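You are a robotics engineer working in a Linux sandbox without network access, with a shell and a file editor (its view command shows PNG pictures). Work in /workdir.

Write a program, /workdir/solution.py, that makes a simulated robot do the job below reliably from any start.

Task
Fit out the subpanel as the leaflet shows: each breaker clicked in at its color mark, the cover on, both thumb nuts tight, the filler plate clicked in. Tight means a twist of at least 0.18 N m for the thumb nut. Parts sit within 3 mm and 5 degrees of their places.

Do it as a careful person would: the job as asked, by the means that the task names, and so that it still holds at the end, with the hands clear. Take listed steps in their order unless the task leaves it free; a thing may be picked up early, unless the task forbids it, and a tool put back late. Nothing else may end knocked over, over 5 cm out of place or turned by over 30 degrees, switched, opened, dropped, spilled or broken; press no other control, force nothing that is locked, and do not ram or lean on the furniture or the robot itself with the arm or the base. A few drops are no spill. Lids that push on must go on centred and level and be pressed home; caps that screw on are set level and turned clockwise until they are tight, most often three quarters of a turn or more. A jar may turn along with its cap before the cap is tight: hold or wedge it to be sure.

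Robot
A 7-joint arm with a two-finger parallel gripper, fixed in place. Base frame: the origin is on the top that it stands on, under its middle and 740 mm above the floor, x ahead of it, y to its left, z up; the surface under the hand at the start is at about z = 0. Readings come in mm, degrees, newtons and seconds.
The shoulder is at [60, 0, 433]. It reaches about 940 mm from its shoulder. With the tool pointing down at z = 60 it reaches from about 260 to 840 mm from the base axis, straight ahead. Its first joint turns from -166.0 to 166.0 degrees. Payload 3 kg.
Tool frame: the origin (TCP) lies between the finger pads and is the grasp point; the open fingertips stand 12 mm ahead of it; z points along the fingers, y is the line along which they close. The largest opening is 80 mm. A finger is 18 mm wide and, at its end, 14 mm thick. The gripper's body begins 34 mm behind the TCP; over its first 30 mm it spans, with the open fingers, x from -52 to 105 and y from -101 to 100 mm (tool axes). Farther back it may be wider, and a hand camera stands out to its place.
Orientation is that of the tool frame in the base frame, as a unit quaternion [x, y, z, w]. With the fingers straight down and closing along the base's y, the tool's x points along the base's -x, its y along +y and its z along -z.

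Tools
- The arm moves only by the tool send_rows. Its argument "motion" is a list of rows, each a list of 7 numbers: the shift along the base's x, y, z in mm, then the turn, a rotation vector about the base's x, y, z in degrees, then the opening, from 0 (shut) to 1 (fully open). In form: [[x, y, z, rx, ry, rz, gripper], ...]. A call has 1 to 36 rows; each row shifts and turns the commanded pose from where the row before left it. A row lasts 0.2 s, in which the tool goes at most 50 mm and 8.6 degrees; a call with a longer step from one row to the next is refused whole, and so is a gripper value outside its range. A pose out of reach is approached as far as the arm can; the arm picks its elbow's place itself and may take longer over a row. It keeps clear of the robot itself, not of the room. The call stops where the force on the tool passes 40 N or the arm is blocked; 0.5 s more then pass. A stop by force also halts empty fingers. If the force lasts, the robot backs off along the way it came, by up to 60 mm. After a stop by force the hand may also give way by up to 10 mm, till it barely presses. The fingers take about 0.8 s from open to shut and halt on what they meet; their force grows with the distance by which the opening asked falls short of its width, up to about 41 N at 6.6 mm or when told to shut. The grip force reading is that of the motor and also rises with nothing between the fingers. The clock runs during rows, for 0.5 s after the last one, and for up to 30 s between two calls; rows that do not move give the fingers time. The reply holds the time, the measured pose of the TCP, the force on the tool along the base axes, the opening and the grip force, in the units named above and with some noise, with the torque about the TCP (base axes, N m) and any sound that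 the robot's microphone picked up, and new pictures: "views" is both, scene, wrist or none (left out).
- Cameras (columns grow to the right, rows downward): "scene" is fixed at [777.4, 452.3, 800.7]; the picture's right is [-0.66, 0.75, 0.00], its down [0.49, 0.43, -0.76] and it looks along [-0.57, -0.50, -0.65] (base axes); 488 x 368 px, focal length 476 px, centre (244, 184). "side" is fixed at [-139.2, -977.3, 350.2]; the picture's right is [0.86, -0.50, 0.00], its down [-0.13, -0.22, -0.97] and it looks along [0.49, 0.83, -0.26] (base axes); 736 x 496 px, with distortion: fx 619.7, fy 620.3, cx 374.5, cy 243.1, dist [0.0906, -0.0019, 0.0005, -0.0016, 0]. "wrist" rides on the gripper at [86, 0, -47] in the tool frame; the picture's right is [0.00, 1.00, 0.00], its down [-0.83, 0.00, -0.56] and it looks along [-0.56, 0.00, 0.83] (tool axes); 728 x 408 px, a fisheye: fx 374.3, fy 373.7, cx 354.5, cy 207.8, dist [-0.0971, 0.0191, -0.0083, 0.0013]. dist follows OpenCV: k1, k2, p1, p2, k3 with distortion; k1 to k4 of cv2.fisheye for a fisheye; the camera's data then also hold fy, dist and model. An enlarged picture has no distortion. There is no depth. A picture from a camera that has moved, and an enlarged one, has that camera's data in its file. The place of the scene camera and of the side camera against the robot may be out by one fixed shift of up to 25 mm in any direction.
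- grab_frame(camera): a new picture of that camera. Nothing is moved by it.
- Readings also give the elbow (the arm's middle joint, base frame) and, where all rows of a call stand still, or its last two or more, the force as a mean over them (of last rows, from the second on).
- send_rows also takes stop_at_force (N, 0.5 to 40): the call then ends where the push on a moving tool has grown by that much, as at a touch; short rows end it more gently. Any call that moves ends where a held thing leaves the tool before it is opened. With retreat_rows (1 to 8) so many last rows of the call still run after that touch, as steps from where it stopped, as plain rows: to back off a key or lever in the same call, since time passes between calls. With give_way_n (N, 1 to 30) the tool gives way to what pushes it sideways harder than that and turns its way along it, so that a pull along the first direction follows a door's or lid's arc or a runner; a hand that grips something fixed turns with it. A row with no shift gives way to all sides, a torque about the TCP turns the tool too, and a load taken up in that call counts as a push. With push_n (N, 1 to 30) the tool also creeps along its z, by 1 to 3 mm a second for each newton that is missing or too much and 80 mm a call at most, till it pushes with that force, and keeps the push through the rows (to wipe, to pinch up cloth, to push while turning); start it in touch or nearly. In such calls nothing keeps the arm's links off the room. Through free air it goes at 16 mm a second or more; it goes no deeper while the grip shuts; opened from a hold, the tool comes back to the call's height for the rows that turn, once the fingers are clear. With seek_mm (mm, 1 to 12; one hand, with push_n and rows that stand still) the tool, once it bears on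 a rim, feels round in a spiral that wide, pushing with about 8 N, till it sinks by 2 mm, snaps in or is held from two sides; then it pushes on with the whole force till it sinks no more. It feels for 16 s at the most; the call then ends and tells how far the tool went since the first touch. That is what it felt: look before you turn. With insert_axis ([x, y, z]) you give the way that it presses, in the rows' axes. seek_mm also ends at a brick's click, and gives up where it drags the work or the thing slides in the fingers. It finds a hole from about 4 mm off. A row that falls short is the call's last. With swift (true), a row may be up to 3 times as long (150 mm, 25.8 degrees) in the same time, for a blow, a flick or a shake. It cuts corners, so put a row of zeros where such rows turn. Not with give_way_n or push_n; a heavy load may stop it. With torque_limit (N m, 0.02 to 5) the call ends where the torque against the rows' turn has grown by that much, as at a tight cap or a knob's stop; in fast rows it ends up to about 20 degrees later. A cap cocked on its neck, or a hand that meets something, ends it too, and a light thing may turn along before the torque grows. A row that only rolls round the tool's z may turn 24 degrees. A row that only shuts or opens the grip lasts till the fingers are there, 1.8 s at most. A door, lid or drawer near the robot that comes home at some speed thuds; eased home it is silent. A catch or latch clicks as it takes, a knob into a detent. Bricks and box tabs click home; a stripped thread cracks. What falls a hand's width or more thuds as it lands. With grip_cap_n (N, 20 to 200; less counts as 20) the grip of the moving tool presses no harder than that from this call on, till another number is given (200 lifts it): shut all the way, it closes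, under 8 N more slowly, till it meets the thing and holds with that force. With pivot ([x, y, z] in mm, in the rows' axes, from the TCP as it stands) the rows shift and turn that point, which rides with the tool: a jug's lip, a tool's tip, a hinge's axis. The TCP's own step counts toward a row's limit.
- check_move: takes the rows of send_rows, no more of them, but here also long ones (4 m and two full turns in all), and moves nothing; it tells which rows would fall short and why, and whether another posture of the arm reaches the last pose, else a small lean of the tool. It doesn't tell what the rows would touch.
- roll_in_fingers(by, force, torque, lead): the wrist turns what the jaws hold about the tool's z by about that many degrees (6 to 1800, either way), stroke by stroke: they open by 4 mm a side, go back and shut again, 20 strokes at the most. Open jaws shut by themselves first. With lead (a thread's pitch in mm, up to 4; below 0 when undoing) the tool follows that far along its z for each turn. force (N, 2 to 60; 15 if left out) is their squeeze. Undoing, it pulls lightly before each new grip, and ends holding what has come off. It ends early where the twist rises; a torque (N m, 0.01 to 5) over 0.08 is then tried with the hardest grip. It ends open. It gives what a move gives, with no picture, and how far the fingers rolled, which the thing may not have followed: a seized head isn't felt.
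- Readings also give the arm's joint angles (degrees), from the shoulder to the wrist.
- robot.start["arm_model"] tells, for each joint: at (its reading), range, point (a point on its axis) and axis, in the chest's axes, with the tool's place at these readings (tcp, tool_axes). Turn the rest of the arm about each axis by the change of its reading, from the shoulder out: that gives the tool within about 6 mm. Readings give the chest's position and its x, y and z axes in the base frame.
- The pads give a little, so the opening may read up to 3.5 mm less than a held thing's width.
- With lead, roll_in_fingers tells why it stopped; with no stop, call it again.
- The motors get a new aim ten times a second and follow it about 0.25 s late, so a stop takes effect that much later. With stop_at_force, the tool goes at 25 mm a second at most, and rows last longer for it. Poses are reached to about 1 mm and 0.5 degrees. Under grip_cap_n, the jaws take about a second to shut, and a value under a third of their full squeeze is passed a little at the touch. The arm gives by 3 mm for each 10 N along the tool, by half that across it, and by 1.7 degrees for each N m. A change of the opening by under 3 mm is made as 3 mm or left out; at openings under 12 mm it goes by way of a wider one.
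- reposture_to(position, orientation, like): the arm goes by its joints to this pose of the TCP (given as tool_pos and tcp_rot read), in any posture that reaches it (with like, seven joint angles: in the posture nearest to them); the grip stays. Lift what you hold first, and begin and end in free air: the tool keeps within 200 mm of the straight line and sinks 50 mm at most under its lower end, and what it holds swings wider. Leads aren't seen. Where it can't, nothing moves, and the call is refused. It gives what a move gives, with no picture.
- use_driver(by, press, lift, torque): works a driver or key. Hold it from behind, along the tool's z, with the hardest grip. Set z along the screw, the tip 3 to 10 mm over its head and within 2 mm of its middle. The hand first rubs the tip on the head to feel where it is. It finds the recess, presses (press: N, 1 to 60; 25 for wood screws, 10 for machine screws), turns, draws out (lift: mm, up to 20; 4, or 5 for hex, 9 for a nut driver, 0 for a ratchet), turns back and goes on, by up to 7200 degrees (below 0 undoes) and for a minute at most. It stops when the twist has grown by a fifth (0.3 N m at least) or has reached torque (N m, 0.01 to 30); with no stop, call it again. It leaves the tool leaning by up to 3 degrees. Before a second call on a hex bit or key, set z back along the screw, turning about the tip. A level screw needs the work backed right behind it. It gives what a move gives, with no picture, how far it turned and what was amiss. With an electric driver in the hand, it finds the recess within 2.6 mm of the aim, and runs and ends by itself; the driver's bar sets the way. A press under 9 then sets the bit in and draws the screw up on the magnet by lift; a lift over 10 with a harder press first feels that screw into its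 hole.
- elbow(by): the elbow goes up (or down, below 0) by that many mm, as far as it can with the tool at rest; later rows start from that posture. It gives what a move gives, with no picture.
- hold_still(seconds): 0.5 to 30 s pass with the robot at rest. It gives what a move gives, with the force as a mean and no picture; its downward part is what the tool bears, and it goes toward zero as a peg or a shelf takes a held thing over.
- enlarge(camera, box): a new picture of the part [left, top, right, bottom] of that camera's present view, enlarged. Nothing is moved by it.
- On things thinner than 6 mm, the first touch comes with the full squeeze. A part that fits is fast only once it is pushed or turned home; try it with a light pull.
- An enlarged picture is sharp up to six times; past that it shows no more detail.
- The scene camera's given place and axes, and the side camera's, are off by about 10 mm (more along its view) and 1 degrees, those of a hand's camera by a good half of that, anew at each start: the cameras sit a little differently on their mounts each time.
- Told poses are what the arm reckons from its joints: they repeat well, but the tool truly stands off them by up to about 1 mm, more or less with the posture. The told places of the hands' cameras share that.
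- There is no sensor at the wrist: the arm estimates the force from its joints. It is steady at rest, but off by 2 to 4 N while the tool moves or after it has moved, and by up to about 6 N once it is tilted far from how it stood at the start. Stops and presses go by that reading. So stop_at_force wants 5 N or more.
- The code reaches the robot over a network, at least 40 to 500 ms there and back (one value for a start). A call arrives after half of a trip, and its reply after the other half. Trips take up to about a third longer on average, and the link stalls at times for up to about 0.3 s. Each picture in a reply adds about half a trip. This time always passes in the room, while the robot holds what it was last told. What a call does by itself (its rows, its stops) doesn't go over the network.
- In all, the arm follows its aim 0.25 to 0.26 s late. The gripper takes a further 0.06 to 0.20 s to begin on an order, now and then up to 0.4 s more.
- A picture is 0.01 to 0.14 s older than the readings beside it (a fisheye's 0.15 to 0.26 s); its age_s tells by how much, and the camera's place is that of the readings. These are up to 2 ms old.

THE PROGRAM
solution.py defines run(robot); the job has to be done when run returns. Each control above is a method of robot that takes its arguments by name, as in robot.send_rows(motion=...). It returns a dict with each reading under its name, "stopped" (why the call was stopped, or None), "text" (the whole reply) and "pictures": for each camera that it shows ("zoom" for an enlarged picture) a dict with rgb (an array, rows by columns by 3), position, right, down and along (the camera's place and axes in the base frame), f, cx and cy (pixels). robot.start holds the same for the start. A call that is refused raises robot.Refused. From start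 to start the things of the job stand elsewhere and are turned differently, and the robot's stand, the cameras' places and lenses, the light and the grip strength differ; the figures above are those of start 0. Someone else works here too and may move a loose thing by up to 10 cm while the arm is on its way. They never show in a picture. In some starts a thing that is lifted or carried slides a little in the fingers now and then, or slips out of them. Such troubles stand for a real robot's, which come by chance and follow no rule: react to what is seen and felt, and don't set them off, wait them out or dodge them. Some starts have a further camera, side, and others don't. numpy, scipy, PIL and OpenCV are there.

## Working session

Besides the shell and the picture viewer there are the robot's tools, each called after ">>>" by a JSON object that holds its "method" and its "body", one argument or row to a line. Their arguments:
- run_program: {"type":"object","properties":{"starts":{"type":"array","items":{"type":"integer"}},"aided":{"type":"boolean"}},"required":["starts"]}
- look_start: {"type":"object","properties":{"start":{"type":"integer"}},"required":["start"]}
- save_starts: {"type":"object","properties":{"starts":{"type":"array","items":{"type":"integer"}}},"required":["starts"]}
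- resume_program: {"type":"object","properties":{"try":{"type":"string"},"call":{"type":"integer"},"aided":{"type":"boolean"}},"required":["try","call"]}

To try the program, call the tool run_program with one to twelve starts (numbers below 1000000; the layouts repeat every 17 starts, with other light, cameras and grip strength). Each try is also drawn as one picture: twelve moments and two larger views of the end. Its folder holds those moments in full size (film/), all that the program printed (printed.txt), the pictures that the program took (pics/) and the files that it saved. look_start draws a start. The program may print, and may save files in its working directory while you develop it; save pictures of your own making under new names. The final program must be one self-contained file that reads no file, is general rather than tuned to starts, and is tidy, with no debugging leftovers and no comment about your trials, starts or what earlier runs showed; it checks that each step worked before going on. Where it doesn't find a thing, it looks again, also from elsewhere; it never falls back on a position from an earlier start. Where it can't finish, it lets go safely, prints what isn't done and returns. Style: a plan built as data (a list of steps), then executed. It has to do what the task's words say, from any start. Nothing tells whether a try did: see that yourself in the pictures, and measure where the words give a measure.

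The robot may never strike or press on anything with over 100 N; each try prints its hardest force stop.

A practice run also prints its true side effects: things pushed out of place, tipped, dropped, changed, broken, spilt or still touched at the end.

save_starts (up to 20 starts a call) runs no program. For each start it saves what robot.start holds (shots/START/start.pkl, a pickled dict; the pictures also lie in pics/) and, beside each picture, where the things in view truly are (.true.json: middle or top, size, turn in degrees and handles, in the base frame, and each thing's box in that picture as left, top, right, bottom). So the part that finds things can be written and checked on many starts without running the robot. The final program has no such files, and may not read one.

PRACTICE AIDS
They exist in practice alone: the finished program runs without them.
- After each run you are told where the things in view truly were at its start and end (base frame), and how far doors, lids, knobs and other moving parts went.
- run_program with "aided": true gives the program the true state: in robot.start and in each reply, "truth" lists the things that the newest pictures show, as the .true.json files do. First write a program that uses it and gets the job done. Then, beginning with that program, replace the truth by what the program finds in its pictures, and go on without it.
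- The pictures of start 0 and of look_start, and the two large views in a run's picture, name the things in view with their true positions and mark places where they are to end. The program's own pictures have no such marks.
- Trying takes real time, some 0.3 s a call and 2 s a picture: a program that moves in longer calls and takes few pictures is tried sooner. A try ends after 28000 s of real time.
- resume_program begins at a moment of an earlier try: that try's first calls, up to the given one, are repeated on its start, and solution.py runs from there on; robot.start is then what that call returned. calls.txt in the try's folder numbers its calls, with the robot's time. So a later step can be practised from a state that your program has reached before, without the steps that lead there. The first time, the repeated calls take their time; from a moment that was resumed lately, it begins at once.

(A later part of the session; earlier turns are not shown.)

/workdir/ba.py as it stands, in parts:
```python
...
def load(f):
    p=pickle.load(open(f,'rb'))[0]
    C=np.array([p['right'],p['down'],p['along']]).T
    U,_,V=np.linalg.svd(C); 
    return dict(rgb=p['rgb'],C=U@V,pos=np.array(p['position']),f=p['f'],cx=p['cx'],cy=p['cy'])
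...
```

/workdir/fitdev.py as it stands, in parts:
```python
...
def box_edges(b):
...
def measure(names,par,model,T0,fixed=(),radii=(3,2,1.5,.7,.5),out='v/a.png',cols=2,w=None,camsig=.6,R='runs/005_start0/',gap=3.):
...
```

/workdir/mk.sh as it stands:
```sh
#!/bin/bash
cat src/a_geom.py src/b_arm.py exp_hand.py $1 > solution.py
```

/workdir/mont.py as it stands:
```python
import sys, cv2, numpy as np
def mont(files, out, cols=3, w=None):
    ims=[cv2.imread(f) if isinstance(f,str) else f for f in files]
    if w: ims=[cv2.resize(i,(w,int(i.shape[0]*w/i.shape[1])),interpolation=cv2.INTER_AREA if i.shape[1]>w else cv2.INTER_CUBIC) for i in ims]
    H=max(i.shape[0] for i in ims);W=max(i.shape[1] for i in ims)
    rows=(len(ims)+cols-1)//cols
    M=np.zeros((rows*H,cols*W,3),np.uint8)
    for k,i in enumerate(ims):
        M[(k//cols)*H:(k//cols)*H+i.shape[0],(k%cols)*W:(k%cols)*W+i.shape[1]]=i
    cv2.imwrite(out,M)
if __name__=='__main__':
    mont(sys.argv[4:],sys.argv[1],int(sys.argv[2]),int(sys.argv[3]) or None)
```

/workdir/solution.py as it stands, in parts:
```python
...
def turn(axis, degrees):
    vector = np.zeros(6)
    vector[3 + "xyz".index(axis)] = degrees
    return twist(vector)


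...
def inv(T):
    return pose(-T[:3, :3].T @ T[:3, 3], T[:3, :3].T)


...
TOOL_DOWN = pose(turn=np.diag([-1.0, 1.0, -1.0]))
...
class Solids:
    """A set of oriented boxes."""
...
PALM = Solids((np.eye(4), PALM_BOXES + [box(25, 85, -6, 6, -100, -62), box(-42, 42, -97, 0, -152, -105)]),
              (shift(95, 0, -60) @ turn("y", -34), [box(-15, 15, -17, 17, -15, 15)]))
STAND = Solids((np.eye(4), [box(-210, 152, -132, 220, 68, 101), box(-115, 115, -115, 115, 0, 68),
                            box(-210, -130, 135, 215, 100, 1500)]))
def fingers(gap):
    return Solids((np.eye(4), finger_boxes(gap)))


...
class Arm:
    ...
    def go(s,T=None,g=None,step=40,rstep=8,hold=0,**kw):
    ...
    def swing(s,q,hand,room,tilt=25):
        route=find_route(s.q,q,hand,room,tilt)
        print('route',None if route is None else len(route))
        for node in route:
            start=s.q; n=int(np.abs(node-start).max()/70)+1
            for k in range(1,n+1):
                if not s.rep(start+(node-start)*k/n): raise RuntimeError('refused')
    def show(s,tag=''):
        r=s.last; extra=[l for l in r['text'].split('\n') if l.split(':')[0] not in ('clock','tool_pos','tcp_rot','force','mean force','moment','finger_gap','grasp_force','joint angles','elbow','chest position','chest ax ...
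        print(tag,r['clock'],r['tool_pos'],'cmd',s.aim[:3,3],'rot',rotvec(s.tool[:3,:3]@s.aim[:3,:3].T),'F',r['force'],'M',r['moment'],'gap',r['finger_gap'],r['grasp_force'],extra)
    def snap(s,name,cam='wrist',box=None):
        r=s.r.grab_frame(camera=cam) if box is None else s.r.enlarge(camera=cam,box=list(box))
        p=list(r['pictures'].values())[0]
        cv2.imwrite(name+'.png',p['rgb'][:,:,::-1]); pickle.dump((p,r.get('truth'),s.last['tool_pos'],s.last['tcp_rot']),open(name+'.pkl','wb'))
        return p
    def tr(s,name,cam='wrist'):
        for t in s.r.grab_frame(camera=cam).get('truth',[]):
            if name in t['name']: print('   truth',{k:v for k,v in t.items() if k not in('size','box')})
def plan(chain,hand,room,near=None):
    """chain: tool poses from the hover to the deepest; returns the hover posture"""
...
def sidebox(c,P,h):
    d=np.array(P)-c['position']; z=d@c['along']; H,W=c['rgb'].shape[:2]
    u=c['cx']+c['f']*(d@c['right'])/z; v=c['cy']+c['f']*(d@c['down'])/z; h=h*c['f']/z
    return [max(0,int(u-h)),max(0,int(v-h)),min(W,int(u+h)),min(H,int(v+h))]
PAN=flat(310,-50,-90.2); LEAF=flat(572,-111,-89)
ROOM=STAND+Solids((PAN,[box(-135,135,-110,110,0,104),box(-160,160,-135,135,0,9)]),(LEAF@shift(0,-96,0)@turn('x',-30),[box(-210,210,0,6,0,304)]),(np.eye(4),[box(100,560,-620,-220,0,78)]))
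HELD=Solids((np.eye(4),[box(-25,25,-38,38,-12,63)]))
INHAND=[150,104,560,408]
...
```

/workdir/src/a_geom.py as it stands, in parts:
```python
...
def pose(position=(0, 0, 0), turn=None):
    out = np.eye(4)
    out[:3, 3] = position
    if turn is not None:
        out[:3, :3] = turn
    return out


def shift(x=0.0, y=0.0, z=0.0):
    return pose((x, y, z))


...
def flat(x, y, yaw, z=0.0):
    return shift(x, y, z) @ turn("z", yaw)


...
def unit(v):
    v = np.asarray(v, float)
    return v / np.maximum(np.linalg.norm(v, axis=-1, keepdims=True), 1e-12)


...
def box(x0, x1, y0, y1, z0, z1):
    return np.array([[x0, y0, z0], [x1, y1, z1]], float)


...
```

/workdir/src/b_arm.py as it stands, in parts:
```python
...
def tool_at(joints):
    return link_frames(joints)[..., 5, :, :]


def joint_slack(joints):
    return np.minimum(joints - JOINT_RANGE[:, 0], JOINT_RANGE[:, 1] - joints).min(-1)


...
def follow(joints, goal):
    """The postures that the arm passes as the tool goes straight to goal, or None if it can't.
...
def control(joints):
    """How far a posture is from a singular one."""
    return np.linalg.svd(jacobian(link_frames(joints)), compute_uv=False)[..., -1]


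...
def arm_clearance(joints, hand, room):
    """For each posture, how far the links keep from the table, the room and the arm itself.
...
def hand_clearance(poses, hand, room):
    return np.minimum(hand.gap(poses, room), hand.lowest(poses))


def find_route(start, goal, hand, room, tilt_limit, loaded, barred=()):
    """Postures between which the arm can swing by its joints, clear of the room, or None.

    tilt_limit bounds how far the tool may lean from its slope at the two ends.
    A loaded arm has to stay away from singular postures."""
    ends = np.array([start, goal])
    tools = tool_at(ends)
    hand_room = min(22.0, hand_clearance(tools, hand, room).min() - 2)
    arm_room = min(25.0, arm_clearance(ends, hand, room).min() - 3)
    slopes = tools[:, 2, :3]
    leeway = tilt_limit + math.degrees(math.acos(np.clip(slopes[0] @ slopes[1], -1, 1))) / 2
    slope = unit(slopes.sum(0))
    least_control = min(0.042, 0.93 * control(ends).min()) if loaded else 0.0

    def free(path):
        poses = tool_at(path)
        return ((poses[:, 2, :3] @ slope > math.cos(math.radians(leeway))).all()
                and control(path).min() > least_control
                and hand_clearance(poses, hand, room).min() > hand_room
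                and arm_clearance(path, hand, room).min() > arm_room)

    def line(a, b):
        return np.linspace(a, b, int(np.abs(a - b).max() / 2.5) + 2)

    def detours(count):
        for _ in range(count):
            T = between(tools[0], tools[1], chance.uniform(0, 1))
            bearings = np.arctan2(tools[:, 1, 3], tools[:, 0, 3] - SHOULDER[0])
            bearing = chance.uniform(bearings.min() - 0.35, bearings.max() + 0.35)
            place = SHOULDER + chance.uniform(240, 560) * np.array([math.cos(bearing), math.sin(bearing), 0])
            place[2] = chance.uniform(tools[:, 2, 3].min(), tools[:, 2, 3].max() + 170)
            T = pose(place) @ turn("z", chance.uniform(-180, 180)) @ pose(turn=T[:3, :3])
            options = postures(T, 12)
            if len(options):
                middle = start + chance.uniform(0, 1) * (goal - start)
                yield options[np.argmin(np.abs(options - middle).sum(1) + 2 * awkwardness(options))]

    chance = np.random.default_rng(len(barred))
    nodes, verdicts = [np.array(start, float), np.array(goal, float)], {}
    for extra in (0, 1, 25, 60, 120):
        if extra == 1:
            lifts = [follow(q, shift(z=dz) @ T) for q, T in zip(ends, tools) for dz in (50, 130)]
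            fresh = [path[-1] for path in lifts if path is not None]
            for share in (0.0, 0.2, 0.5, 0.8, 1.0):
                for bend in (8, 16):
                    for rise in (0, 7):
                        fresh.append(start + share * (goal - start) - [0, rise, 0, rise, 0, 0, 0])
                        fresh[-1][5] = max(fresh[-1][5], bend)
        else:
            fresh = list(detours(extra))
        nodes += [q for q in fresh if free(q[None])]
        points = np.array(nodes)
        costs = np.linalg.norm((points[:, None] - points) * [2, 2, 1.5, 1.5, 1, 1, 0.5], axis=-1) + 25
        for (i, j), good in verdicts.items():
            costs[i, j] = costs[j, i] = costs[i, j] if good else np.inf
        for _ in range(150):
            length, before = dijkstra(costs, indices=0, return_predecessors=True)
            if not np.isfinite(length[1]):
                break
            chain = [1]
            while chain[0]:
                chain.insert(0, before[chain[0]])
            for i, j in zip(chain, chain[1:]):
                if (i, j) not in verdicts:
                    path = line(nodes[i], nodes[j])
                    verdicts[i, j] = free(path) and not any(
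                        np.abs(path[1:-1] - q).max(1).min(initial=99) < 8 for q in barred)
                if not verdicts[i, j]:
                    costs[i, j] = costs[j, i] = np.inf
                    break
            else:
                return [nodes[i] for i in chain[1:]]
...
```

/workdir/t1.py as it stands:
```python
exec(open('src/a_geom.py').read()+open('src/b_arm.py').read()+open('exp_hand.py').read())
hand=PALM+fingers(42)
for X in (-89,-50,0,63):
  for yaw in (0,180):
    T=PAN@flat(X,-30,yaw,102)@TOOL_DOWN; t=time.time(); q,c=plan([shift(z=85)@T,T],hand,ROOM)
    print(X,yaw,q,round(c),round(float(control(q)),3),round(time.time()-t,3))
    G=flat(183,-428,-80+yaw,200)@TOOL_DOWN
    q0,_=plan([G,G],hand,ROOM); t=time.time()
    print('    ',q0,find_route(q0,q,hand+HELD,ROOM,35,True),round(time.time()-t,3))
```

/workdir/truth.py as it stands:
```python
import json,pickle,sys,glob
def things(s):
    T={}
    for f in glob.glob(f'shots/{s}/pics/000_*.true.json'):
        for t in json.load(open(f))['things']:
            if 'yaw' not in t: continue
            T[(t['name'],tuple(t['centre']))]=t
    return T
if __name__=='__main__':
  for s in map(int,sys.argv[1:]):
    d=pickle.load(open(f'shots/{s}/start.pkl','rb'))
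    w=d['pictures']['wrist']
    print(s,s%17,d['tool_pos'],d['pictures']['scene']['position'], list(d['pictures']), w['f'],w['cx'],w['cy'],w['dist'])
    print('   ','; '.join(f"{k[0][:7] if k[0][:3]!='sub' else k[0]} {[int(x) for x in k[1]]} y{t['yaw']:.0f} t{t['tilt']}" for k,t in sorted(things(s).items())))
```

```bash
cd /workdir && python3 - <<'E'
s=open('src/b_arm.py').read()
i=s.index('def find_route')
s=s[:i]+'''def find_route(start, goal, hand, room, tilt_limit, loaded, barred=()):
    """Postures between which the arm can swing by its joints, clear of the room, or None.

    tilt_limit bounds how far the tool may lean from its slope at the two ends.
    A loaded arm has to stay away from singular postures, and any arm from the barred ones."""
    ends = np.array([start, goal], float)
    tools = tool_at(ends)
    hand_room = min(22.0, hand_clearance(tools, hand, room).min() - 2)
    arm_room = min(25.0, arm_clearance(ends, hand, room).min() - 3)
    slopes = tools[:, 2, :3]
    leeway = tilt_limit + math.degrees(math.acos(np.clip(slopes[0] @ slopes[1], -1, 1))) / 2
    least_control = min(0.038, 0.9 * control(ends).min()) if loaded else 0.0
    chance = np.random.default_rng(len(barred))
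    shunned = np.array(barred).reshape(-1, 7)

    def tests(spare):
        return (lambda q: joint_slack(q) > min(4 * spare, joint_slack(ends).min()) - 0.01,
                lambda q: tool_at(q)[:, 2, :3] @ unit(slopes.sum(0)) > math.cos(math.radians(leeway)),
                lambda q: np.abs(q[:, None] - shunned).max(2).min(1, initial=99) > 6,
                lambda q: control(q) > least_control + 0.015 * spare,
                lambda q: hand_clearance(tool_at(q), hand, room) > hand_room + 15 * spare,
                lambda q: arm_clearance(q, hand, room) > arm_room + 10 * spare)

    def free(a, b):
        path = np.linspace(a, b, int(np.abs(a - b).max() / 2.5) + 3)[1:-1]
        return all(test(path).all() for test in tests(0))

    def scatter(count, spread):
        q = ends[0] + np.clip(chance.uniform(-0.3, 1.3, (count * 25, 1)), 0, 1) * (ends[1] - ends[0])
        untwist = q[:, 2] * np.clip(chance.uniform(-0.5, 1.6, len(q)), 0, 1.3)
        q += np.outer(untwist, [1, 0, -1, 0, 0, 0, 0])
        q += chance.normal(0, spread, q.shape) * [8, 10, 5, 10, 12, 14, 8]
        for test in tests(1):
            q = q[test(q)][:count * 12]
        return list(q[:count])

    nodes, verdicts = list(ends), {}
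    for count, spread in ((0, 0), (1, 0), (40, 1), (60, 1.5), (80, 3)):
        if count == 1:
            lifts = [follow(q, shift(z=dz) @ T) for q, T in zip(ends, tools) for dz in (50, 130)]
            nodes += [path[-1] for path in lifts if path is not None]
        elif count:
            nodes += scatter(count, spread)
        points = np.array(nodes)
        costs = np.linalg.norm((points[:, None] - points) * [1.5, 2, 1, 2, 1, 1.5, 0.7], axis=-1) + 50
        for (i, j), good in verdicts.items():
            costs[i, j] = costs[j, i] = costs[i, j] if good else np.inf
        for _ in range(500):
            length, before = dijkstra(costs, indices=0, return_predecessors=True)
            if not np.isfinite(length[1]):
                break
            chain = [1]
            while chain[0]:
                chain.insert(0, before[chain[0]])
            for i, j in list(zip(chain, chain[1:]))[::-1]:
                if (i, j) not in verdicts:
                    verdicts[i, j] = verdicts[j, i] = free(nodes[i], nodes[j])
                if not verdicts[i, j]:
                    costs[i, j] = costs[j, i] = np.inf
                    break
            else:
                return [nodes[i] for i in chain[1:]]
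    return None
'''
open('src/b_arm.py','w').write(s)
E
python3 t1.py
```

```text
-89 0 [-32.3   9.3  50.3 157.6 156.  -17.9 -49.3] 18 0.046 0.035
     [-77.2   9.7   3.  147.9  -1.3  22.4   7. ] [array([-77.1,  15.3, -13. , 145.2, -11. ,  -5.9,  -2.9]), array([-15.9,   7.6,  -3. , 155.5,  96.6, -26.7, -18.9]), array([-32.3,   9.3,  50.3, 157.6, 156. , -17.9, -49.3])] 0.575
-89 180 [  54.     9.6  -52.2  157.7 -154.8  -18.    68.3] 19 0.045 0.019
     [ -77.2    9.7    3.   147.9   -1.3   22.4 -173. ] [array([ -93.7,   11.4,    2.3,  154.7,  -23.9,  -13.2, -151.8]), array([-44.7,   7.8,  15.8, 155.6, -93.9, -26.7, -16.6]), array([  54. ,    9.6,  -52.2,  157.7, -154.8,  -18. ,   68.3])] 1.172
-50 0 [-43.4   9.   51.4 158.2 156.3 -17.6 -59.4] 18 0.044 0.029
     [-77.2   9.7   3.  147.9  -1.3  22.4   7. ] [array([-77.1,  15.3, -13. , 145.2, -11. ,  -5.9,  -2.9]), array([-21.8,   7.4,  -3.2, 155.9,  96.8, -26.5, -25.1]), array([-43.4,   9. ,  51.4, 158.2, 156.3, -17.6, -59.4])] 0.62
-50 180 [  45.     9.2  -53.4  158.3 -155.1  -17.7   58.3] 18 0.043 0.02
     [ -77.2    9.7    3.   147.9   -1.3   22.4 -173. ] [array([ -96.2,   11.3,    2.3,  154.9,  -23.9,  -13.1, -154.2]), array([-51.1,   7.6,  16. , 156. , -94. , -26.5, -22.7]), array([  45. ,    9.2,  -53.4,  158.3, -155.1,  -17.7,   58.3])] 0.975
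0 0 [-52.6   9.2  47.2 157.  157.5 -17.9 -74. ] 18 0.048 0.026
     [-77.2   9.7   3.  147.9  -1.3  22.4   7. ] [array([-77.1,  15.3, -13. , 145.2, -11. ,  -5.9,  -2.9]), array([-30.8,   7.6,  -2.4, 155.2,  97.5, -26.7, -34.1]), array([-52.6,   9.2,  47.2, 157. , 157.5, -17.9, -74. ])] 0.553
0 180 [  27.8    9.4  -48.2  157.1 -156.9  -18.    48.1] 18 0.048 0.019
     [ -77.2    9.7    3.   147.9   -1.3   22.4 -173. ] [array([ -99.3,   11.3,    2.4,  154.6,  -24.4,  -13.2, -156.8]), array([-57.5,   7.7,  15.1, 155.2, -95.1, -26.7, -29. ]), array([  27.8,    9.4,  -48.2,  157.1, -156.9,  -18. ,   48.1])] 0.952
63 0 [   6.1   11.4  -40.   153.1 -157.8  -19.5 -144.3] 18 0.064 0.029
     [-77.2   9.7   3.  147.9  -1.3  22.4   7. ] [array([-103. ,   11.8,    2.7,  153.6,  -24.6,  -13.6,  -69.1]), array([ -39.8,    5.2,   -4.9,  151.4, -101.3,  -26.5,  -89.3]), array([   6.1,   11.4,  -40. ,  153.1, -157.8,  -19.5, -144.3])] 1.177
63 180 [   6.1   11.4  -40.   153.1 -157.8  -19.5   35.7] 18 0.064 0.023
     [ -77.2    9.7    3.   147.9   -1.3   22.4 -173. ] [array([-32.4,  13.3, -31.6, 159.4, -44.9, -15.3, -30.9]), array([  11.5,   13.6,  -47.1,  142.9, -111.2,  -28.9,  -21. ]), array([   6.1,   11.4,  -40. ,  153.1, -157.8,  -19.5,   35.7])] 1.017
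```

```bash
cd /workdir && python3 mont.py v/a.png 4 480 runs/005_start0/{l20T_0,l20bT_0,l20bA_0,gfT_0,gfA_0,filT_0,filA_0,nutA_0,covT_0,covS_0,panT_0,panB_0}.png; python3 - <<'E'
import pickle,numpy as np
for n in 'l20T_0 l20bT_0 l20bA_0 gfT_0 gfA_0 filT_0 filA_0 nutA_0 covT_0 covS_0 panT_0 panB_0'.split():
    p=pickle.load(open(f'/workdir/runs/005_start0/{n}.pkl','rb'))[0]; print(n,np.round(p['position']),np.round(p['right'],2),np.round(p['along'],2),round(p['f']),p['rgb'].shape)
E
```

```text
l20T_0 [ 246. -338.  230.] [-0.01  1.   -0.  ] [-0. -0. -1.] 1247 (728, 728, 3)
l20bT_0 [ 374. -375.  230.] [-0.  1. -0.] [-0.01 -0.   -1.  ] 1247 (728, 728, 3)
l20bA_0 [ 240. -420.  200.] [-0.32  0.95  0.  ] [ 0.57  0.19 -0.8 ] 1247 (728, 728, 3)
gfT_0 [ 183. -429.  250.] [-0.01  1.   -0.  ] [-0.01 -0.   -1.  ] 1247 (728, 728, 3)
gfA_0 [  19. -429.  190.] [-0.  1.  0.] [ 0.73  0.   -0.69] 1247 (728, 728, 3)
filT_0 [ 233. -580.  170.] [-0.  1. -0.] [-0.01 -0.   -1.  ] 2141 (728, 728, 3)
filA_0 [  99. -580.  110.] [ 0.  1. -0.] [ 0.8  -0.   -0.61] 2141 (728, 728, 3)
nutA_0 [ 289. -588.  131.] [-0.  1. -0.] [ 0.58  0.   -0.82] 2716 (728, 728, 3)
covT_0 [279. 274. 280.] [-0.  1.  0.] [-0.  0. -1.] 478 (728, 728, 3)
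covS_0 [319. 100. 201.] [-1. -0. -0.] [ 0.    0.66 -0.76] 478 (728, 728, 3)
panT_0 [382. -98. 327.] [0. 1. 0.] [-0.  0. -1.] 478 (728, 728, 3)
panB_0 [436. -97. 296.] [-0.    1.    0.01] [-0.38  0.   -0.92] 478 (728, 728, 3)
```

View /workdir/v/a.png

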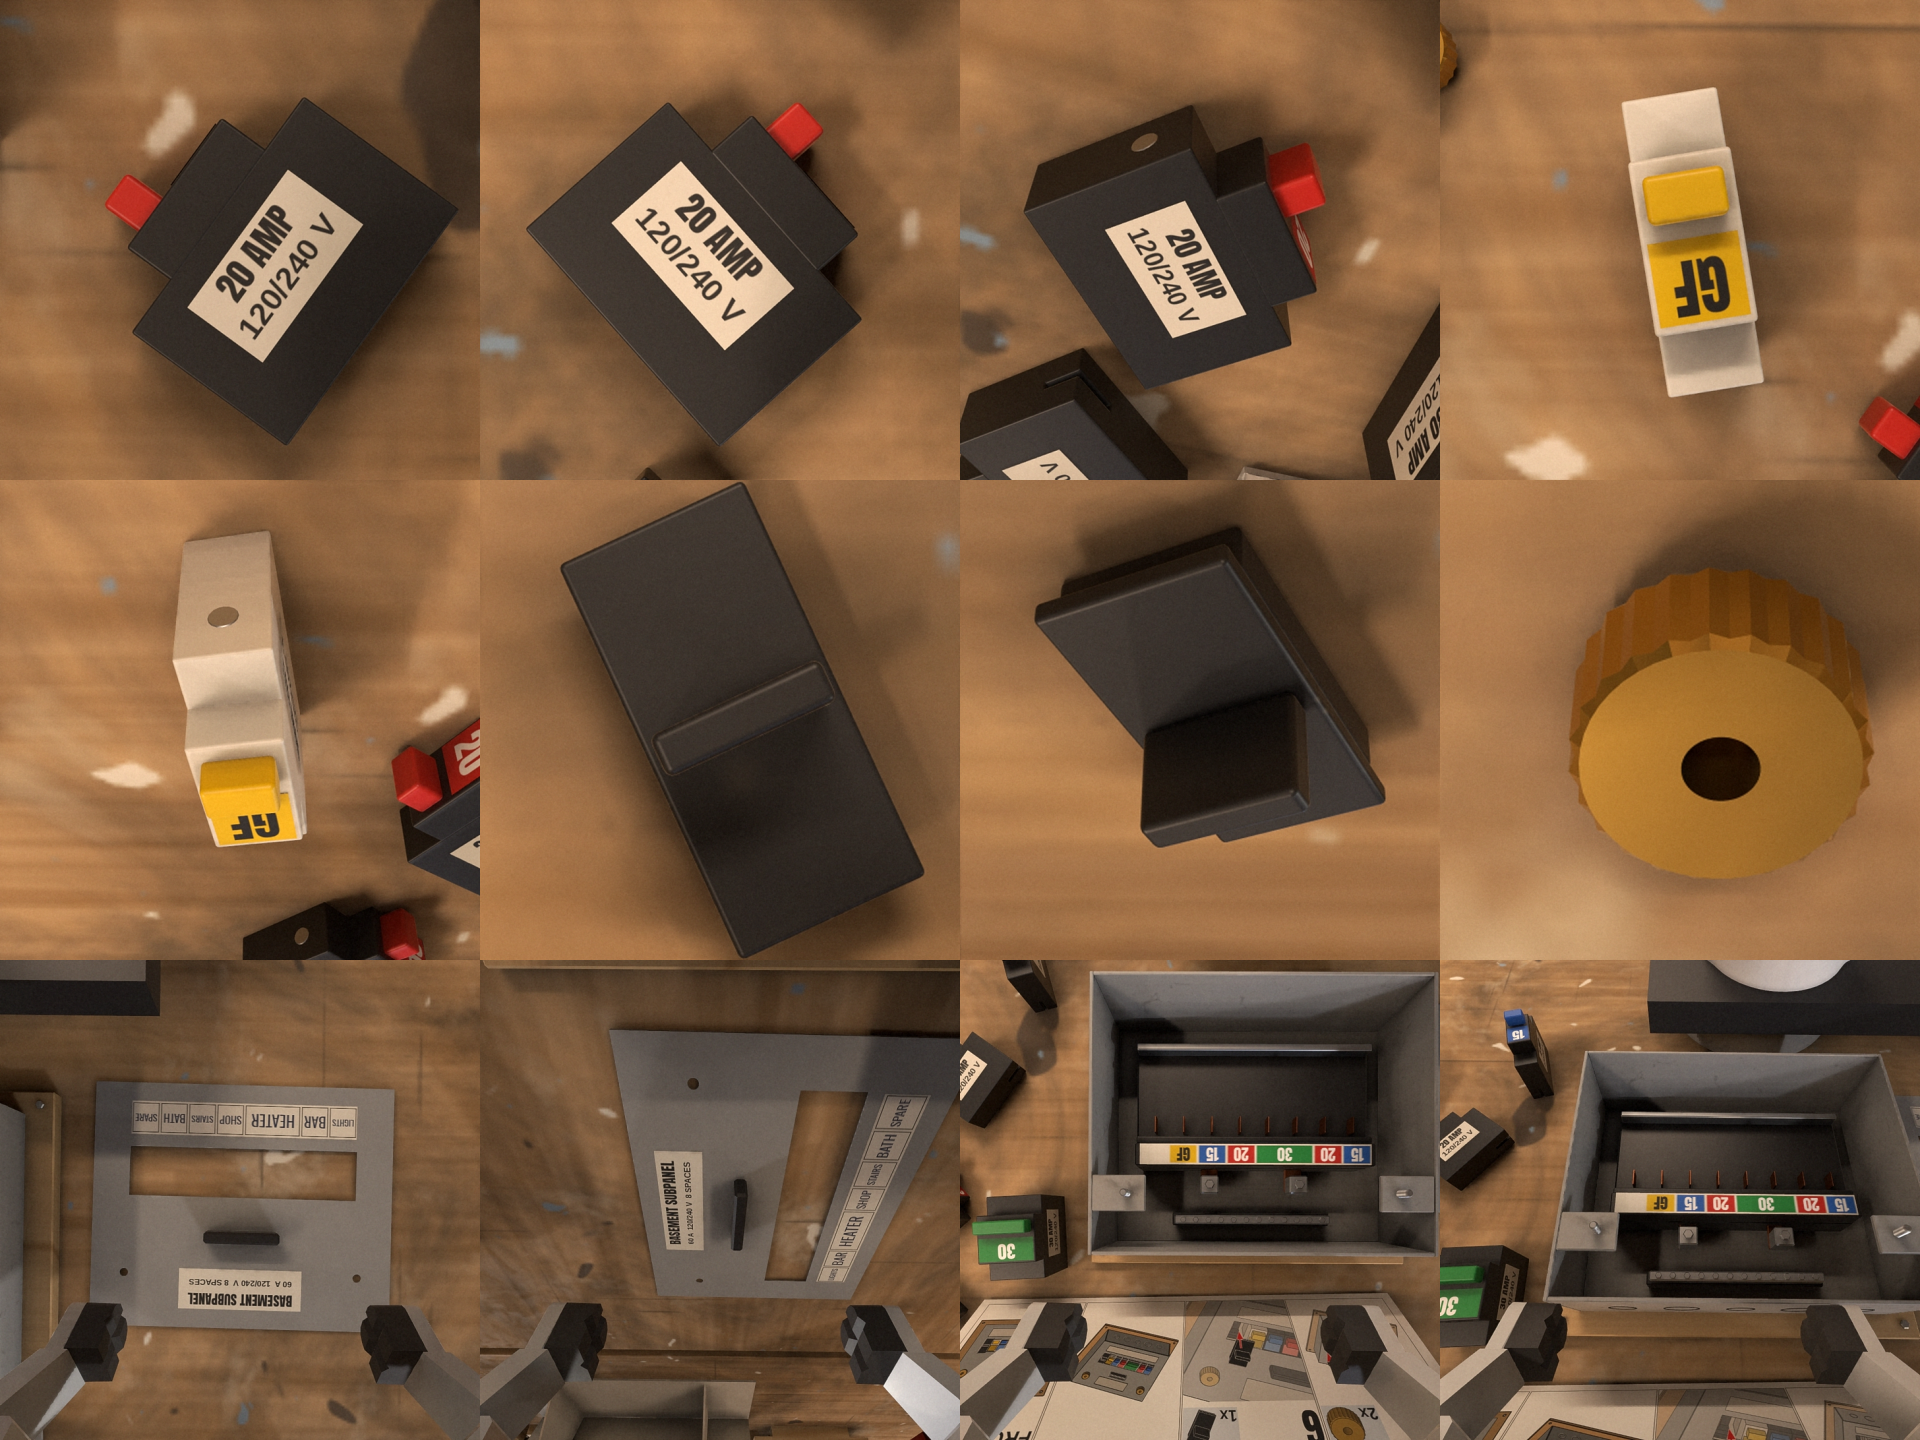

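```bash
cd /workdir && cat > t3.py <<'E'
from fitdev import *
np.set_printoptions(suppress=True,precision=2)
def brk(hw=12.3):
    return [box(-hw,hw,-38,38,0,49.5),box(-hw,hw,-21,21,49.5,63.5),box(-9,9,-16,-5.3,63.5,75.5)],box_edges(box(hw,hw,-24,20,17.6,41.6))
zB=unit([-.59,-.8,0]); yB=unit([-.8,.59,0]); R=np.array([np.cross(yB,zB),yB,zB]).T
T0=pose(np.array([247,-337,12.3])-37.7*zB,R)
measure(['l20T_0'],{'hw':12.3},brk,T0,fixed=('hw',)); print(T0, math.degrees(math.atan2(yB[1],yB[0])))
def cov(a=1): return [box(-135,135,-110,110,0,3),box(-30,30,22,32,3,25)],box_edges(box(-102.4,102.4,-52.2,-7.8,3,3))+box_edges(box(-55,55,57,93,3,3))+box_edges(box(-102,102,-94,-64,3,3))
measure(['covT_0','covT_1','covT_2'],{'a':1},cov,flat(279,275,-91),fixed=('a',))
def fil(a=1): return [box(-12.1,12.1,-26,26,7,9.3),box(-12.1,12.1,-21.6,21.6,0,7),box(-10,10,-2.2,2.2,9.3,24.5)],[]
measure(['filT_0','filA_0'],{'a':1},fil,flat(233,-579,115),fixed=('a',))
E
python3 t3.py; for s in 0 17 34; do python3 truth.py $s | head -1; done
```

```text
{'hw': (12.3, 0.0)}
pose [ 268.43 -306.17    0.82   -0.02] rms 0.078 0.45
[[-0.01, 0.01, -0.08, 0.0, 0.0, 0.0]]
[[   0.     -0.8    -0.59  269.38]
 [   0.      0.59   -0.8  -306.66]
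 [   1.      0.      0.     12.3 ]
 [   0.      0.      0.      1.  ]] 143.59122543222765
{'a': (1.0, 0.0)}
pose [278.44 275.43 -91.14   0.01] rms 0.095 0.37
[[0.02, 0.06, -0.05, 0.01, 0.1, 0.01], [-0.1, -0.16, 0.17, 0.0, 0.08, -0.01], [0.08, 0.11, -0.09, 0.05, 0.06, -0.01]]
{'a': (1.0, 0.0)}
pose [ 232.75 -578.78  115.26    0.08] rms 0.056 0.48
[[-0.03, 0.16, 0.35, -0.02, -0.01, 0.02], [0.02, -0.07, -0.14, -0.01, 0.02, -0.01]]
0 0 [200.1, -442.0, 303.9] [777.4 452.3 800.7] ['scene', 'wrist', 'side'] 374.3 354.5 207.8 [-0.0971  0.0191 -0.0083  0.0013]
17 0 [232.7, -494.8, 313.9] [789.  404.2 831.3] ['scene', 'wrist', 'side'] 374.3 354.5 207.8 [-0.0971  0.0191 -0.0083  0.0013]
34 0 [152.9, -488.0, 342.9] [767.3 249.  944.2] ['scene', 'wrist', 'side'] 374.3 354.5 207.8 [-0.0971  0.0191 -0.0083  0.0013]
```

```bash
cd /workdir && cat > e3.py <<'E'
def cube(x,y,r,h): return (shift(x,y),[box(-r,r,-r,r,0,h)])
FIX=STAND+Solids((PAN,[box(-135,135,-110,110,0,104),box(-160,160,-135,135,0,9)]),(LEAF@shift(0,-96,0)@turn('x',-30),[box(-210,210,0,6,0,304)]))
BR=[box(-12.3,12.3,-38,38,0,49.5),box(-12.3,12.3,-21,21,49.5,75)]
OTH=Solids((flat(137,-273,-75),BR),(flat(411,-265,-87),[box(-25,25,-38,38,0,75)]),cube(375,-375,48,25),cube(493,-396,48,25),cube(127,-514,13,16),cube(377,-587,13,16),cube(233,-579,26,25))
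RED=flat(268.43,-306.17,143.59+.82-90,12.3)@turn('y',-90)
def pick(a,G,g,lift,tag,room=ROOM,back=None):
    H=shift(z=lift)@G; pre=shift(z=30)@G
    q,c=plan([H,G],PALM+fingers(g*80),room,a.q); a.swing(q,PALM+fingers(80),room)
    for k in range(3):
        a.go(pre,g=g); a.go(G,step=12,hold=1); a.show('down')
        a.go(g=0); a.show('shut')
        st=a.go(shift(z=15)@G,step=8); a.show('lift')
        st=st or a.go(H,step=30,hold=2); a.show('up'); a.snap(tag+'a',box=INHAND if tag[0]!='c' else [0,0,728,408])
        if not st: return
        raise RuntimeError('slipped')
def insert(a,slotX,tag,dx=0,dy=0):
    best=min((plan([shift(z=85)@T,T],PALM+fingers(42),ROOM,a.q)+(T,) for T in [PAN@flat(slotX+dx,-30+dy,0,102)@TOOL_DOWN]),key=lambda r:r[1]); q,c,T=best
    a.swing(q,PALM+fingers(42)+HELD,ROOM)
    a.go(shift(z=18)@T,step=20,hold=2); a.show('hover'); a.snap(tag+'b',box=[0,0,728,408])
    a.go(shift(z=-6)@T,step=3,stop_at_force=30); a.show('in'); a.tr('breaker' if 0 else {'g':'ground','b':'fift','r':'twen'}[tag[0]])
    a.go(g=.7); a.show('open'); a.go(shift(z=85)@T,hold=2); a.snap(tag+'e',box=[150,4,560,408])
def standup(a,B,alpha,camdown,room,tag):
    # tool in breaker frame; up (in breaker frame) is +x
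    s,c=math.sin(math.radians(alpha)),math.cos(math.radians(alpha))
    z=np.array([-c,0,-s]); x=np.array([-s,0,c])*(1 if camdown else -1)
    grip=pose([12*c+9*s+1.5-12.3,0,49.5+12*s+9*c+.7],np.array([x,np.cross(z,x),z]).T)
    G=B@grip; opts=[]
    for yaw in range(0,360,20):
        S=flat(300,-480,yaw,.5)@grip
        if hand_clearance(S[None],PALM+fingers(56),room)[0]<6: continue
        q,c=plan([shift(z=90)@S,S],PALM+fingers(42),room,a.q); opts.append((c,yaw,q,S))
    print([(round(o[0]),o[1]) for o in opts],hand_clearance(G[None],PALM+fingers(56),room)); c,yaw,q,S=min(opts,key=lambda o:o[0])
    pick(a,G,.7,120,tag,room); a.tr('twen')
    a.swing(q,PALM+fingers(42)+Solids((inv(grip),BR)),room); a.go(hold=2); a.snap(tag+'s',box=INHAND); a.tr('twen')
    a.go(shift(z=8)@S,step=25); a.go(shift(z=-3)@S,step=2,stop_at_force=7); a.show('set'); a.snap(tag+'t','side',sidebox(a.r.start['pictures']['side'],a.aim[:3,3],120))
    a.go(g=.72); a.go(a.aim@shift(z=-25),step=12); a.go(shift(z=100)@a.aim,hold=1); a.tr('twen'); print('wanted',yaw)
    return flat(300,-480,yaw)
def run(robot):
    a=Arm(robot); x=robot.start['tool_pos'][0]; t0=time.time()
    print('T0',t0)
    if abs(x-200.1)<1:
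        grip=shift(0,27,16.5)@TOOL_DOWN; C=flat(278.44,275.43,-91.14); COV=Solids((inv(grip),[box(-135,135,-110,110,0,3)]))
        pick(a,C@grip,.4,150,'c'); a.tr('cover')
        T=PAN@shift(z=90.3)@grip
        q,c=plan([shift(z=60)@T,T],PALM+fingers(10),ROOM,a.q); print(q,c); a.swing(q,PALM+fingers(10)+COV,FIX,10)
        a.go(shift(z=20)@T,step=15,hold=2); a.show('hover'); a.snap('cb',box=[0,0,728,408]); a.snap('cs','side',sidebox(robot.start['pictures']['side'],a.aim[:3,3],200)); a.tr('cover')
        for k in range(9):
            st=a.go(shift(z=-3)@a.aim,step=1.5,hold=2); a.show('in')
            if st or a.last['force'][2]>12: break
        a.go(g=.35); a.go(shift(z=70)@a.aim,hold=2); a.snap('ce',box=[0,0,728,408]); a.tr('cover')
        for P,X,tag in (((127,-514),-105,'n'),((377,-587),105,'m')):
            pick(a,flat(*P,-90,14.5)@TOOL_DOWN,.55,150,tag)
            T=PAN@flat(X,62,0,93.3+14.5)@TOOL_DOWN
            q,c=plan([shift(z=50)@T,T],PALM+fingers(26),FIX,a.q); a.swing(q,PALM+fingers(26)+Solids(cube(0,0,13,15)),ROOM)
            a.go(shift(z=13)@T,step=15,hold=2); a.snap(tag+'b',box=INHAND)
            a.go(shift(z=-2)@T,step=1.5,stop_at_force=8); a.show('touch'); a.tr('nut')
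            if tag=='m': a.go(hold=3,push_n=8,seek_mm=3); a.show('seek')
            for k in range(3):
                a.last=robot.roll_in_fingers(by=720,force=20,torque=.3,lead=1.0); a.aim=a.tool; a.g=a.last['finger_gap']/80; a.show('roll'); print(a.q); a.tr('nut')
                if 'twist' in a.last['text'] or 'tight' in a.last['text']: break
            a.snap(tag+'d',box=INHAND)
            a.go(shift(z=60)@a.aim,g=.55)
        grip=shift(0,0,22)@TOOL_DOWN
        pick(a,flat(232.75,-578.78,115.26-180)@grip,.35,150,'f')
        T=PAN@flat(88.9,-30,0,93.3-7)@grip
        q,c=plan([shift(z=60)@T,T],PALM+fingers(5),FIX,a.q); a.swing(q,PALM+fingers(5)+Solids(cube(0,0,26,22)),ROOM)
        a.go(shift(z=12)@T,step=15,hold=2); a.snap('fb',box=INHAND)
        for k in range(9):
            st=a.go(shift(z=-2)@a.aim,step=1,hold=2); a.show('in')
            if st or a.last['force'][2]>28: break
        a.go(g=.3); a.go(shift(z=70)@a.aim,hold=2); a.snap('fe',box=[0,0,728,408]); a.tr('fill')
    elif abs(x-232.7)<1:
        pick(a,flat(183,-428.6,-80.4,62.5)@TOOL_DOWN,.75,130,'g'); insert(a,63.5,'g',1.0,0)
        B=standup(a,RED,42,False,FIX+OTH,'r')
        pick(a,B@shift(z=62.5)@TOOL_DOWN,.8,130,'r2'); insert(a,12.7,'r',0,1.0)
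    else:
        pick(a,flat(183,-428.6,-80.4,62.5)@TOOL_DOWN,.75,130,'g'); insert(a,63.5,'g',0,-1.5)
        B=standup(a,RED,24,True,FIX+OTH,'r')
        pick(a,B@shift(z=62.5)@TOOL_DOWN,.8,130,'r2'); insert(a,12.7,'r',2.0,0)
    print('real',time.time()-t0)
E
./mk.sh e3.py; python3 - <<'E'
exec(open('/workdir/solution.py').read())
print(RED)
E
```

```text
[[   0.    -0.8   -0.6  268.4]
 [   0.     0.6   -0.8 -306.2]
 [   1.     0.     0.    12.3]
 [   0.     0.     0.     1. ]]
```

>>> {"method": "run_program", "body": {
  "starts": [0,17,34],
  "aided": true
}}

```text
start 0: the program crashed; ended at 11 s after 8 calls; force stops 0; side effects: sp cover is still touched; picture: runs/012_start0/film.png
truly, at the start (base frame, mm): subpanel cover middle [279.0, 275.0, 13.0], turned -91.0 degrees; fifteen-amp breaker middle [137.0, -273.0, 37.0], turned -75.0 degrees; twenty-amp breaker middle [247.0, -337.0, 12.0], turned -93.0 degrees; double breaker middle [411.0, -265.0, 37.0], turned -87.0 degrees; twenty-amp breaker middle [375.0, -375.0, 12.0], turned 164.0 degrees; fifteen-amp breaker middle [493.0, -396.0, 12.0], turned -10.0 degrees; ground fault breaker middle [183.0, -428.0, 37.0], turned -80.0 degrees; thumb nut middle [127.0, -514.0, 8.0], turned 18.0 degrees; thumb nut middle [377.0, -587.0, 8.0], turned 95.0 degrees; filler plate middle [233.0, -579.0, 13.0], turned 115.0 degrees
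truly, at the end (base frame, mm): subpanel cover middle [279.0, 276.0, 164.0], turned -91.0 degrees; fifteen-amp breaker middle [137.0, -273.0, 37.0], turned -75.0 degrees; twenty-amp breaker middle [247.0, -337.0, 12.0], turned -93.0 degrees; double breaker middle [411.0, -265.0, 37.0], turned -87.0 degrees; twenty-amp breaker middle [375.0, -375.0, 12.0], turned 164.0 degrees; fifteen-amp breaker middle [493.0, -396.0, 12.0], turned -10.0 degrees; ground fault breaker middle [183.0, -428.0, 37.0], turned -80.0 degrees; thumb nut middle [127.0, -514.0, 8.0], turned 18.0 degrees; thumb nut middle [377.0, -587.0, 8.0], turned 95.0 degrees; filler plate middle [233.0, -579.0, 13.0], turned 115.0 degrees
T0 1798450309.8508918
route 1
   rep [  10.6   10.    31.5  160.   -24.7   12.6 -202.9] [-2.6  0.4  2.2  0.  -2.  -0.1  1.3] 3.9 None real 7.8
down 6.6 [305.4, 274.3, 16.5] cmd [305.4 274.9  16.5] rot [ 0.2 -0.   0. ] F [-0.1, -0.1, -0.1] M [0.04, -0.08, 0.37] gap 32.3 0.1 []
shut 7.8 [305.5, 274.3, 16.4] cmd [305.4 274.9  16.5] rot [0. 0. 0.] F [2.4, -2.9, 3.2] M [-0.04, -0.36, 0.08] gap 10.1 41.3 []
lift 8.8 [305.1, 274.3, 32.0] cmd [305.4 274.9  31.5] rot [ 0.1 -0.1  0. ] F [-2.1, -1.0, -5.3] M [0.11, -0.48, 0.17] gap 10.1 40.9 []
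up 10.9 [305.7, 274.5, 167.6] cmd [305.4 274.9 166.5] rot [ 0.1 -0.1 -0.1] F [-1.7, 1.4, -5.2] M [-0.08, -0.28, 0.26] gap 10.1 41.2 []
   truth {'name': 'subpanel cover', 'centre': [279.0, 275.0, 164.0], 'yaw': -91.0, 'tilt': 0, 'foot_top_z': [150.0, 177.0]}
[  10.3   17.8  -27.1  146.5 -155.1  -19.3 -129.2] 26.232341274172104
route None
Traceback (most recent call last):
  File "solution.py", line 510, in run
    q,c=plan([shift(z=60)@T,T],PALM+fingers(10),ROOM,a.q); print(q,c); a.swing(q,PALM+fingers(10)+COV,FIX,10)
                                                                       ~~~~~~~^^^^^^^^^^^^^^^^^^^^^^^^^^^^^^^
  File "solution.py", line 431, in swing
    for node in route:
                ^^^^^
TypeError: 'NoneType' object is not iterable

start 17: the program crashed; ended at 15 s after 9 calls; force stops 0; side effects: sp bath is still touched; picture: runs/012_start17/film.png
truly, at the start (base frame, mm): subpanel cover middle [279.0, 275.0, 13.0], turned -91.0 degrees; fifteen-amp breaker middle [137.0, -273.0, 37.0], turned -75.0 degrees; twenty-amp breaker middle [247.0, -337.0, 12.0], turned -93.0 degrees; double breaker middle [411.0, -265.0, 37.0], turned -87.0 degrees; twenty-amp breaker middle [375.0, -375.0, 12.0], turned 164.0 degrees; fifteen-amp breaker middle [493.0, -396.0, 12.0], turned -10.0 degrees; ground fault breaker middle [183.0, -428.0, 37.0], turned -80.0 degrees; thumb nut middle [127.0, -514.0, 8.0], turned 18.0 degrees; thumb nut middle [377.0, -587.0, 8.0], turned 95.0 degrees; filler plate middle [233.0, -579.0, 13.0], turned 115.0 degrees
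truly, at the end (base frame, mm): subpanel cover middle [279.0, 275.0, 13.0], turned -91.0 degrees; fifteen-amp breaker middle [137.0, -273.0, 37.0], turned -75.0 degrees; twenty-amp breaker middle [247.0, -337.0, 12.0], turned -93.0 degrees; double breaker middle [411.0, -265.0, 37.0], turned -87.0 degrees; twenty-amp breaker middle [375.0, -375.0, 12.0], turned 164.0 degrees; fifteen-amp breaker middle [493.0, -396.0, 12.0], turned -10.0 degrees; ground fault breaker middle [52.0, -559.0, 230.0], turned -71.0 degrees; thumb nut middle [127.0, -514.0, 8.0], turned 18.0 degrees; thumb nut middle [377.0, -587.0, 8.0], turned 95.0 degrees; filler plate middle [233.0, -579.0, 13.0], turned 115.0 degrees
T0 1798450312.2810762
route 1
   rep [-51.3  12.  -20.7 147.4  11.4  21.8  -1.8] [-1.8 -0.1  1.7 -0.  -1.3  0.   1. ] 2.6 None real 5.1
down 5.9 [183.1, -428.1, 62.7] cmd [ 183.  -428.6   62.5] rot [-0.1  0.1 -0. ] F [-1.4, -1.5, 1.4] M [0.1, -0.3, 0.01] gap 60.0 0.1 []
shut 7.7 [183.1, -428.1, 62.7] cmd [ 183.  -428.6   62.5] rot [-0.2 -0.  -0. ] F [-1.8, -1.5, 1.2] M [0.09, -0.34, 0.0] gap 41.6 39.0 []
lift 9.1 [183.5, -428.0, 77.7] cmd [ 183.  -428.6   77.5] rot [-0.2 -0.  -0. ] F [0.5, -1.8, -2.4] M [0.24, -0.12, -0.14] gap 41.6 39.3 []
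up 11.2 [183.2, -428.4, 193.1] cmd [ 183.  -428.6  192.5] rot [-0.2 -0.  -0. ] F [-2.3, -2.4, -0.4] M [0.31, -0.44, -0.09] gap 41.6 38.9 []
route 3
   rep [-50.4  17.5 -37.2 144.8   2.8  -6.5 -12.4] [-0.3 -0.1 -0.4  0.2 -3.1 -0.2  2.6] 14.1 None real 9.1
REFUSED it found no way there; nothing moved [-50.7  17.4 -37.6 145.   -0.3  -6.7  -9.8] [-42.7  10.    1.3 152.7 101.7 -28.  -46.1] 1.7
Traceback (most recent call last):
  File "solution.py", line 538, in run
    pick(a,flat(183,-428.6,-80.4,62.5)@TOOL_DOWN,.75,130,'g'); insert(a,63.5,'g',1.0,0)
                                                               ~~~~~~^^^^^^^^^^^^^^^^^^
  File "solution.py", line 483, in insert
    a.swing(q,PALM+fingers(42)+HELD,ROOM)
    ~~~~~~~^^^^^^^^^^^^^^^^^^^^^^^^^^^^^^
  File "solution.py", line 434, in swing
    if not s.rep(start+(node-start)*k/n): raise RuntimeError('refused')
                                          ^^^^^^^^^^^^^^^^^^^^^^^^^^^^^
RuntimeError: refused

start 34: the program crashed; ended at 14 s after 9 calls; force stops 0; side effects: sp bath is still touched; picture: runs/012_start34/film.png
truly, at the start (base frame, mm): subpanel cover middle [279.0, 275.0, 13.0], turned -91.0 degrees; fifteen-amp breaker middle [137.0, -273.0, 37.0], turned -75.0 degrees; twenty-amp breaker middle [247.0, -337.0, 12.0], turned -93.0 degrees; double breaker middle [411.0, -265.0, 37.0], turned -87.0 degrees; twenty-amp breaker middle [375.0, -375.0, 12.0], turned 164.0 degrees; fifteen-amp breaker middle [493.0, -396.0, 12.0], turned -10.0 degrees; ground fault breaker middle [183.0, -428.0, 37.0], turned -80.0 degrees; thumb nut middle [127.0, -514.0, 8.0], turned 18.0 degrees; thumb nut middle [377.0, -587.0, 8.0], turned 95.0 degrees; filler plate middle [233.0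, -579.0, 13.0], turned 115.0 degrees
truly, at the end (base frame, mm): subpanel cover middle [279.0, 275.0, 13.0], turned -91.0 degrees; fifteen-amp breaker middle [137.0, -273.0, 37.0], turned -75.0 degrees; twenty-amp breaker middle [247.0, -337.0, 12.0], turned -93.0 degrees; double breaker middle [411.0, -265.0, 37.0], turned -87.0 degrees; twenty-amp breaker middle [375.0, -375.0, 12.0], turned 164.0 degrees; fifteen-amp breaker middle [493.0, -396.0, 12.0], turned -10.0 degrees; ground fault breaker middle [51.0, -559.0, 228.0], turned -70.0 degrees; thumb nut middle [127.0, -514.0, 8.0], turned 18.0 degrees; thumb nut middle [377.0, -587.0, 8.0], turned 95.0 degrees; filler plate middle [233.0, -579.0, 13.0], turned 115.0 degrees
T0 1798450314.6344512
route 1
   rep [-51.3  12.  -20.7 147.4  11.4  21.8  -1.8] [ 0.2  0.  -0.3 -0.  -0.3  0.2  0.4] 2.7 None real 5.5
down 5.8 [183.0, -428.2, 62.8] cmd [ 183.  -428.6   62.5] rot [-0.2 -0.   0.1] F [0.1, 1.2, 0.9] M [-0.11, 0.08, 0.13] gap 60.1 0.1 []
shut 7.8 [182.9, -428.0, 62.7] cmd [ 183.  -428.6   62.5] rot [-0.2 -0.   0.1] F [0.0, 1.2, 1.0] M [-0.11, 0.06, 0.13] gap 41.6 41.3 []
lift 9.0 [182.9, -428.2, 77.3] cmd [ 183.  -428.6   77.5] rot [0.  0.  0.1] F [0.6, -0.4, -0.7] M [0.11, 0.09, 0.04] gap 41.6 40.9 []
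up 11.1 [183.1, -428.3, 192.5] cmd [ 183.  -428.6  192.5] rot [0.  0.  0.1] F [0.5, -0.1, -0.4] M [-0.16, 0.2, 0.05] gap 41.6 40.9 []
route 3
   rep [-51.   17.6 -36.8 144.8   2.8  -6.5 -12.6] [-0.4 -0.2 -0.2 -0.  -3.   0.3  2.3] 13.9 None real 9.7
REFUSED it found no way there; nothing moved [-51.4  17.4 -37.  144.8  -0.2  -6.2 -10.3] [-42.7   9.9   1.3 152.9 101.9 -27.9 -46.2] 1.7
Traceback (most recent call last):
  File "solution.py", line 542, in run
    pick(a,flat(183,-428.6,-80.4,62.5)@TOOL_DOWN,.75,130,'g'); insert(a,63.5,'g',0,-1.5)
                                                               ~~~~~~^^^^^^^^^^^^^^^^^^^
  File "solution.py", line 483, in insert
    a.swing(q,PALM+fingers(42)+HELD,ROOM)
    ~~~~~~~^^^^^^^^^^^^^^^^^^^^^^^^^^^^^^
  File "solution.py", line 434, in swing
    if not s.rep(start+(node-start)*k/n): raise RuntimeError('refused')
                                          ^^^^^^^^^^^^^^^^^^^^^^^^^^^^^
RuntimeError: refused
```

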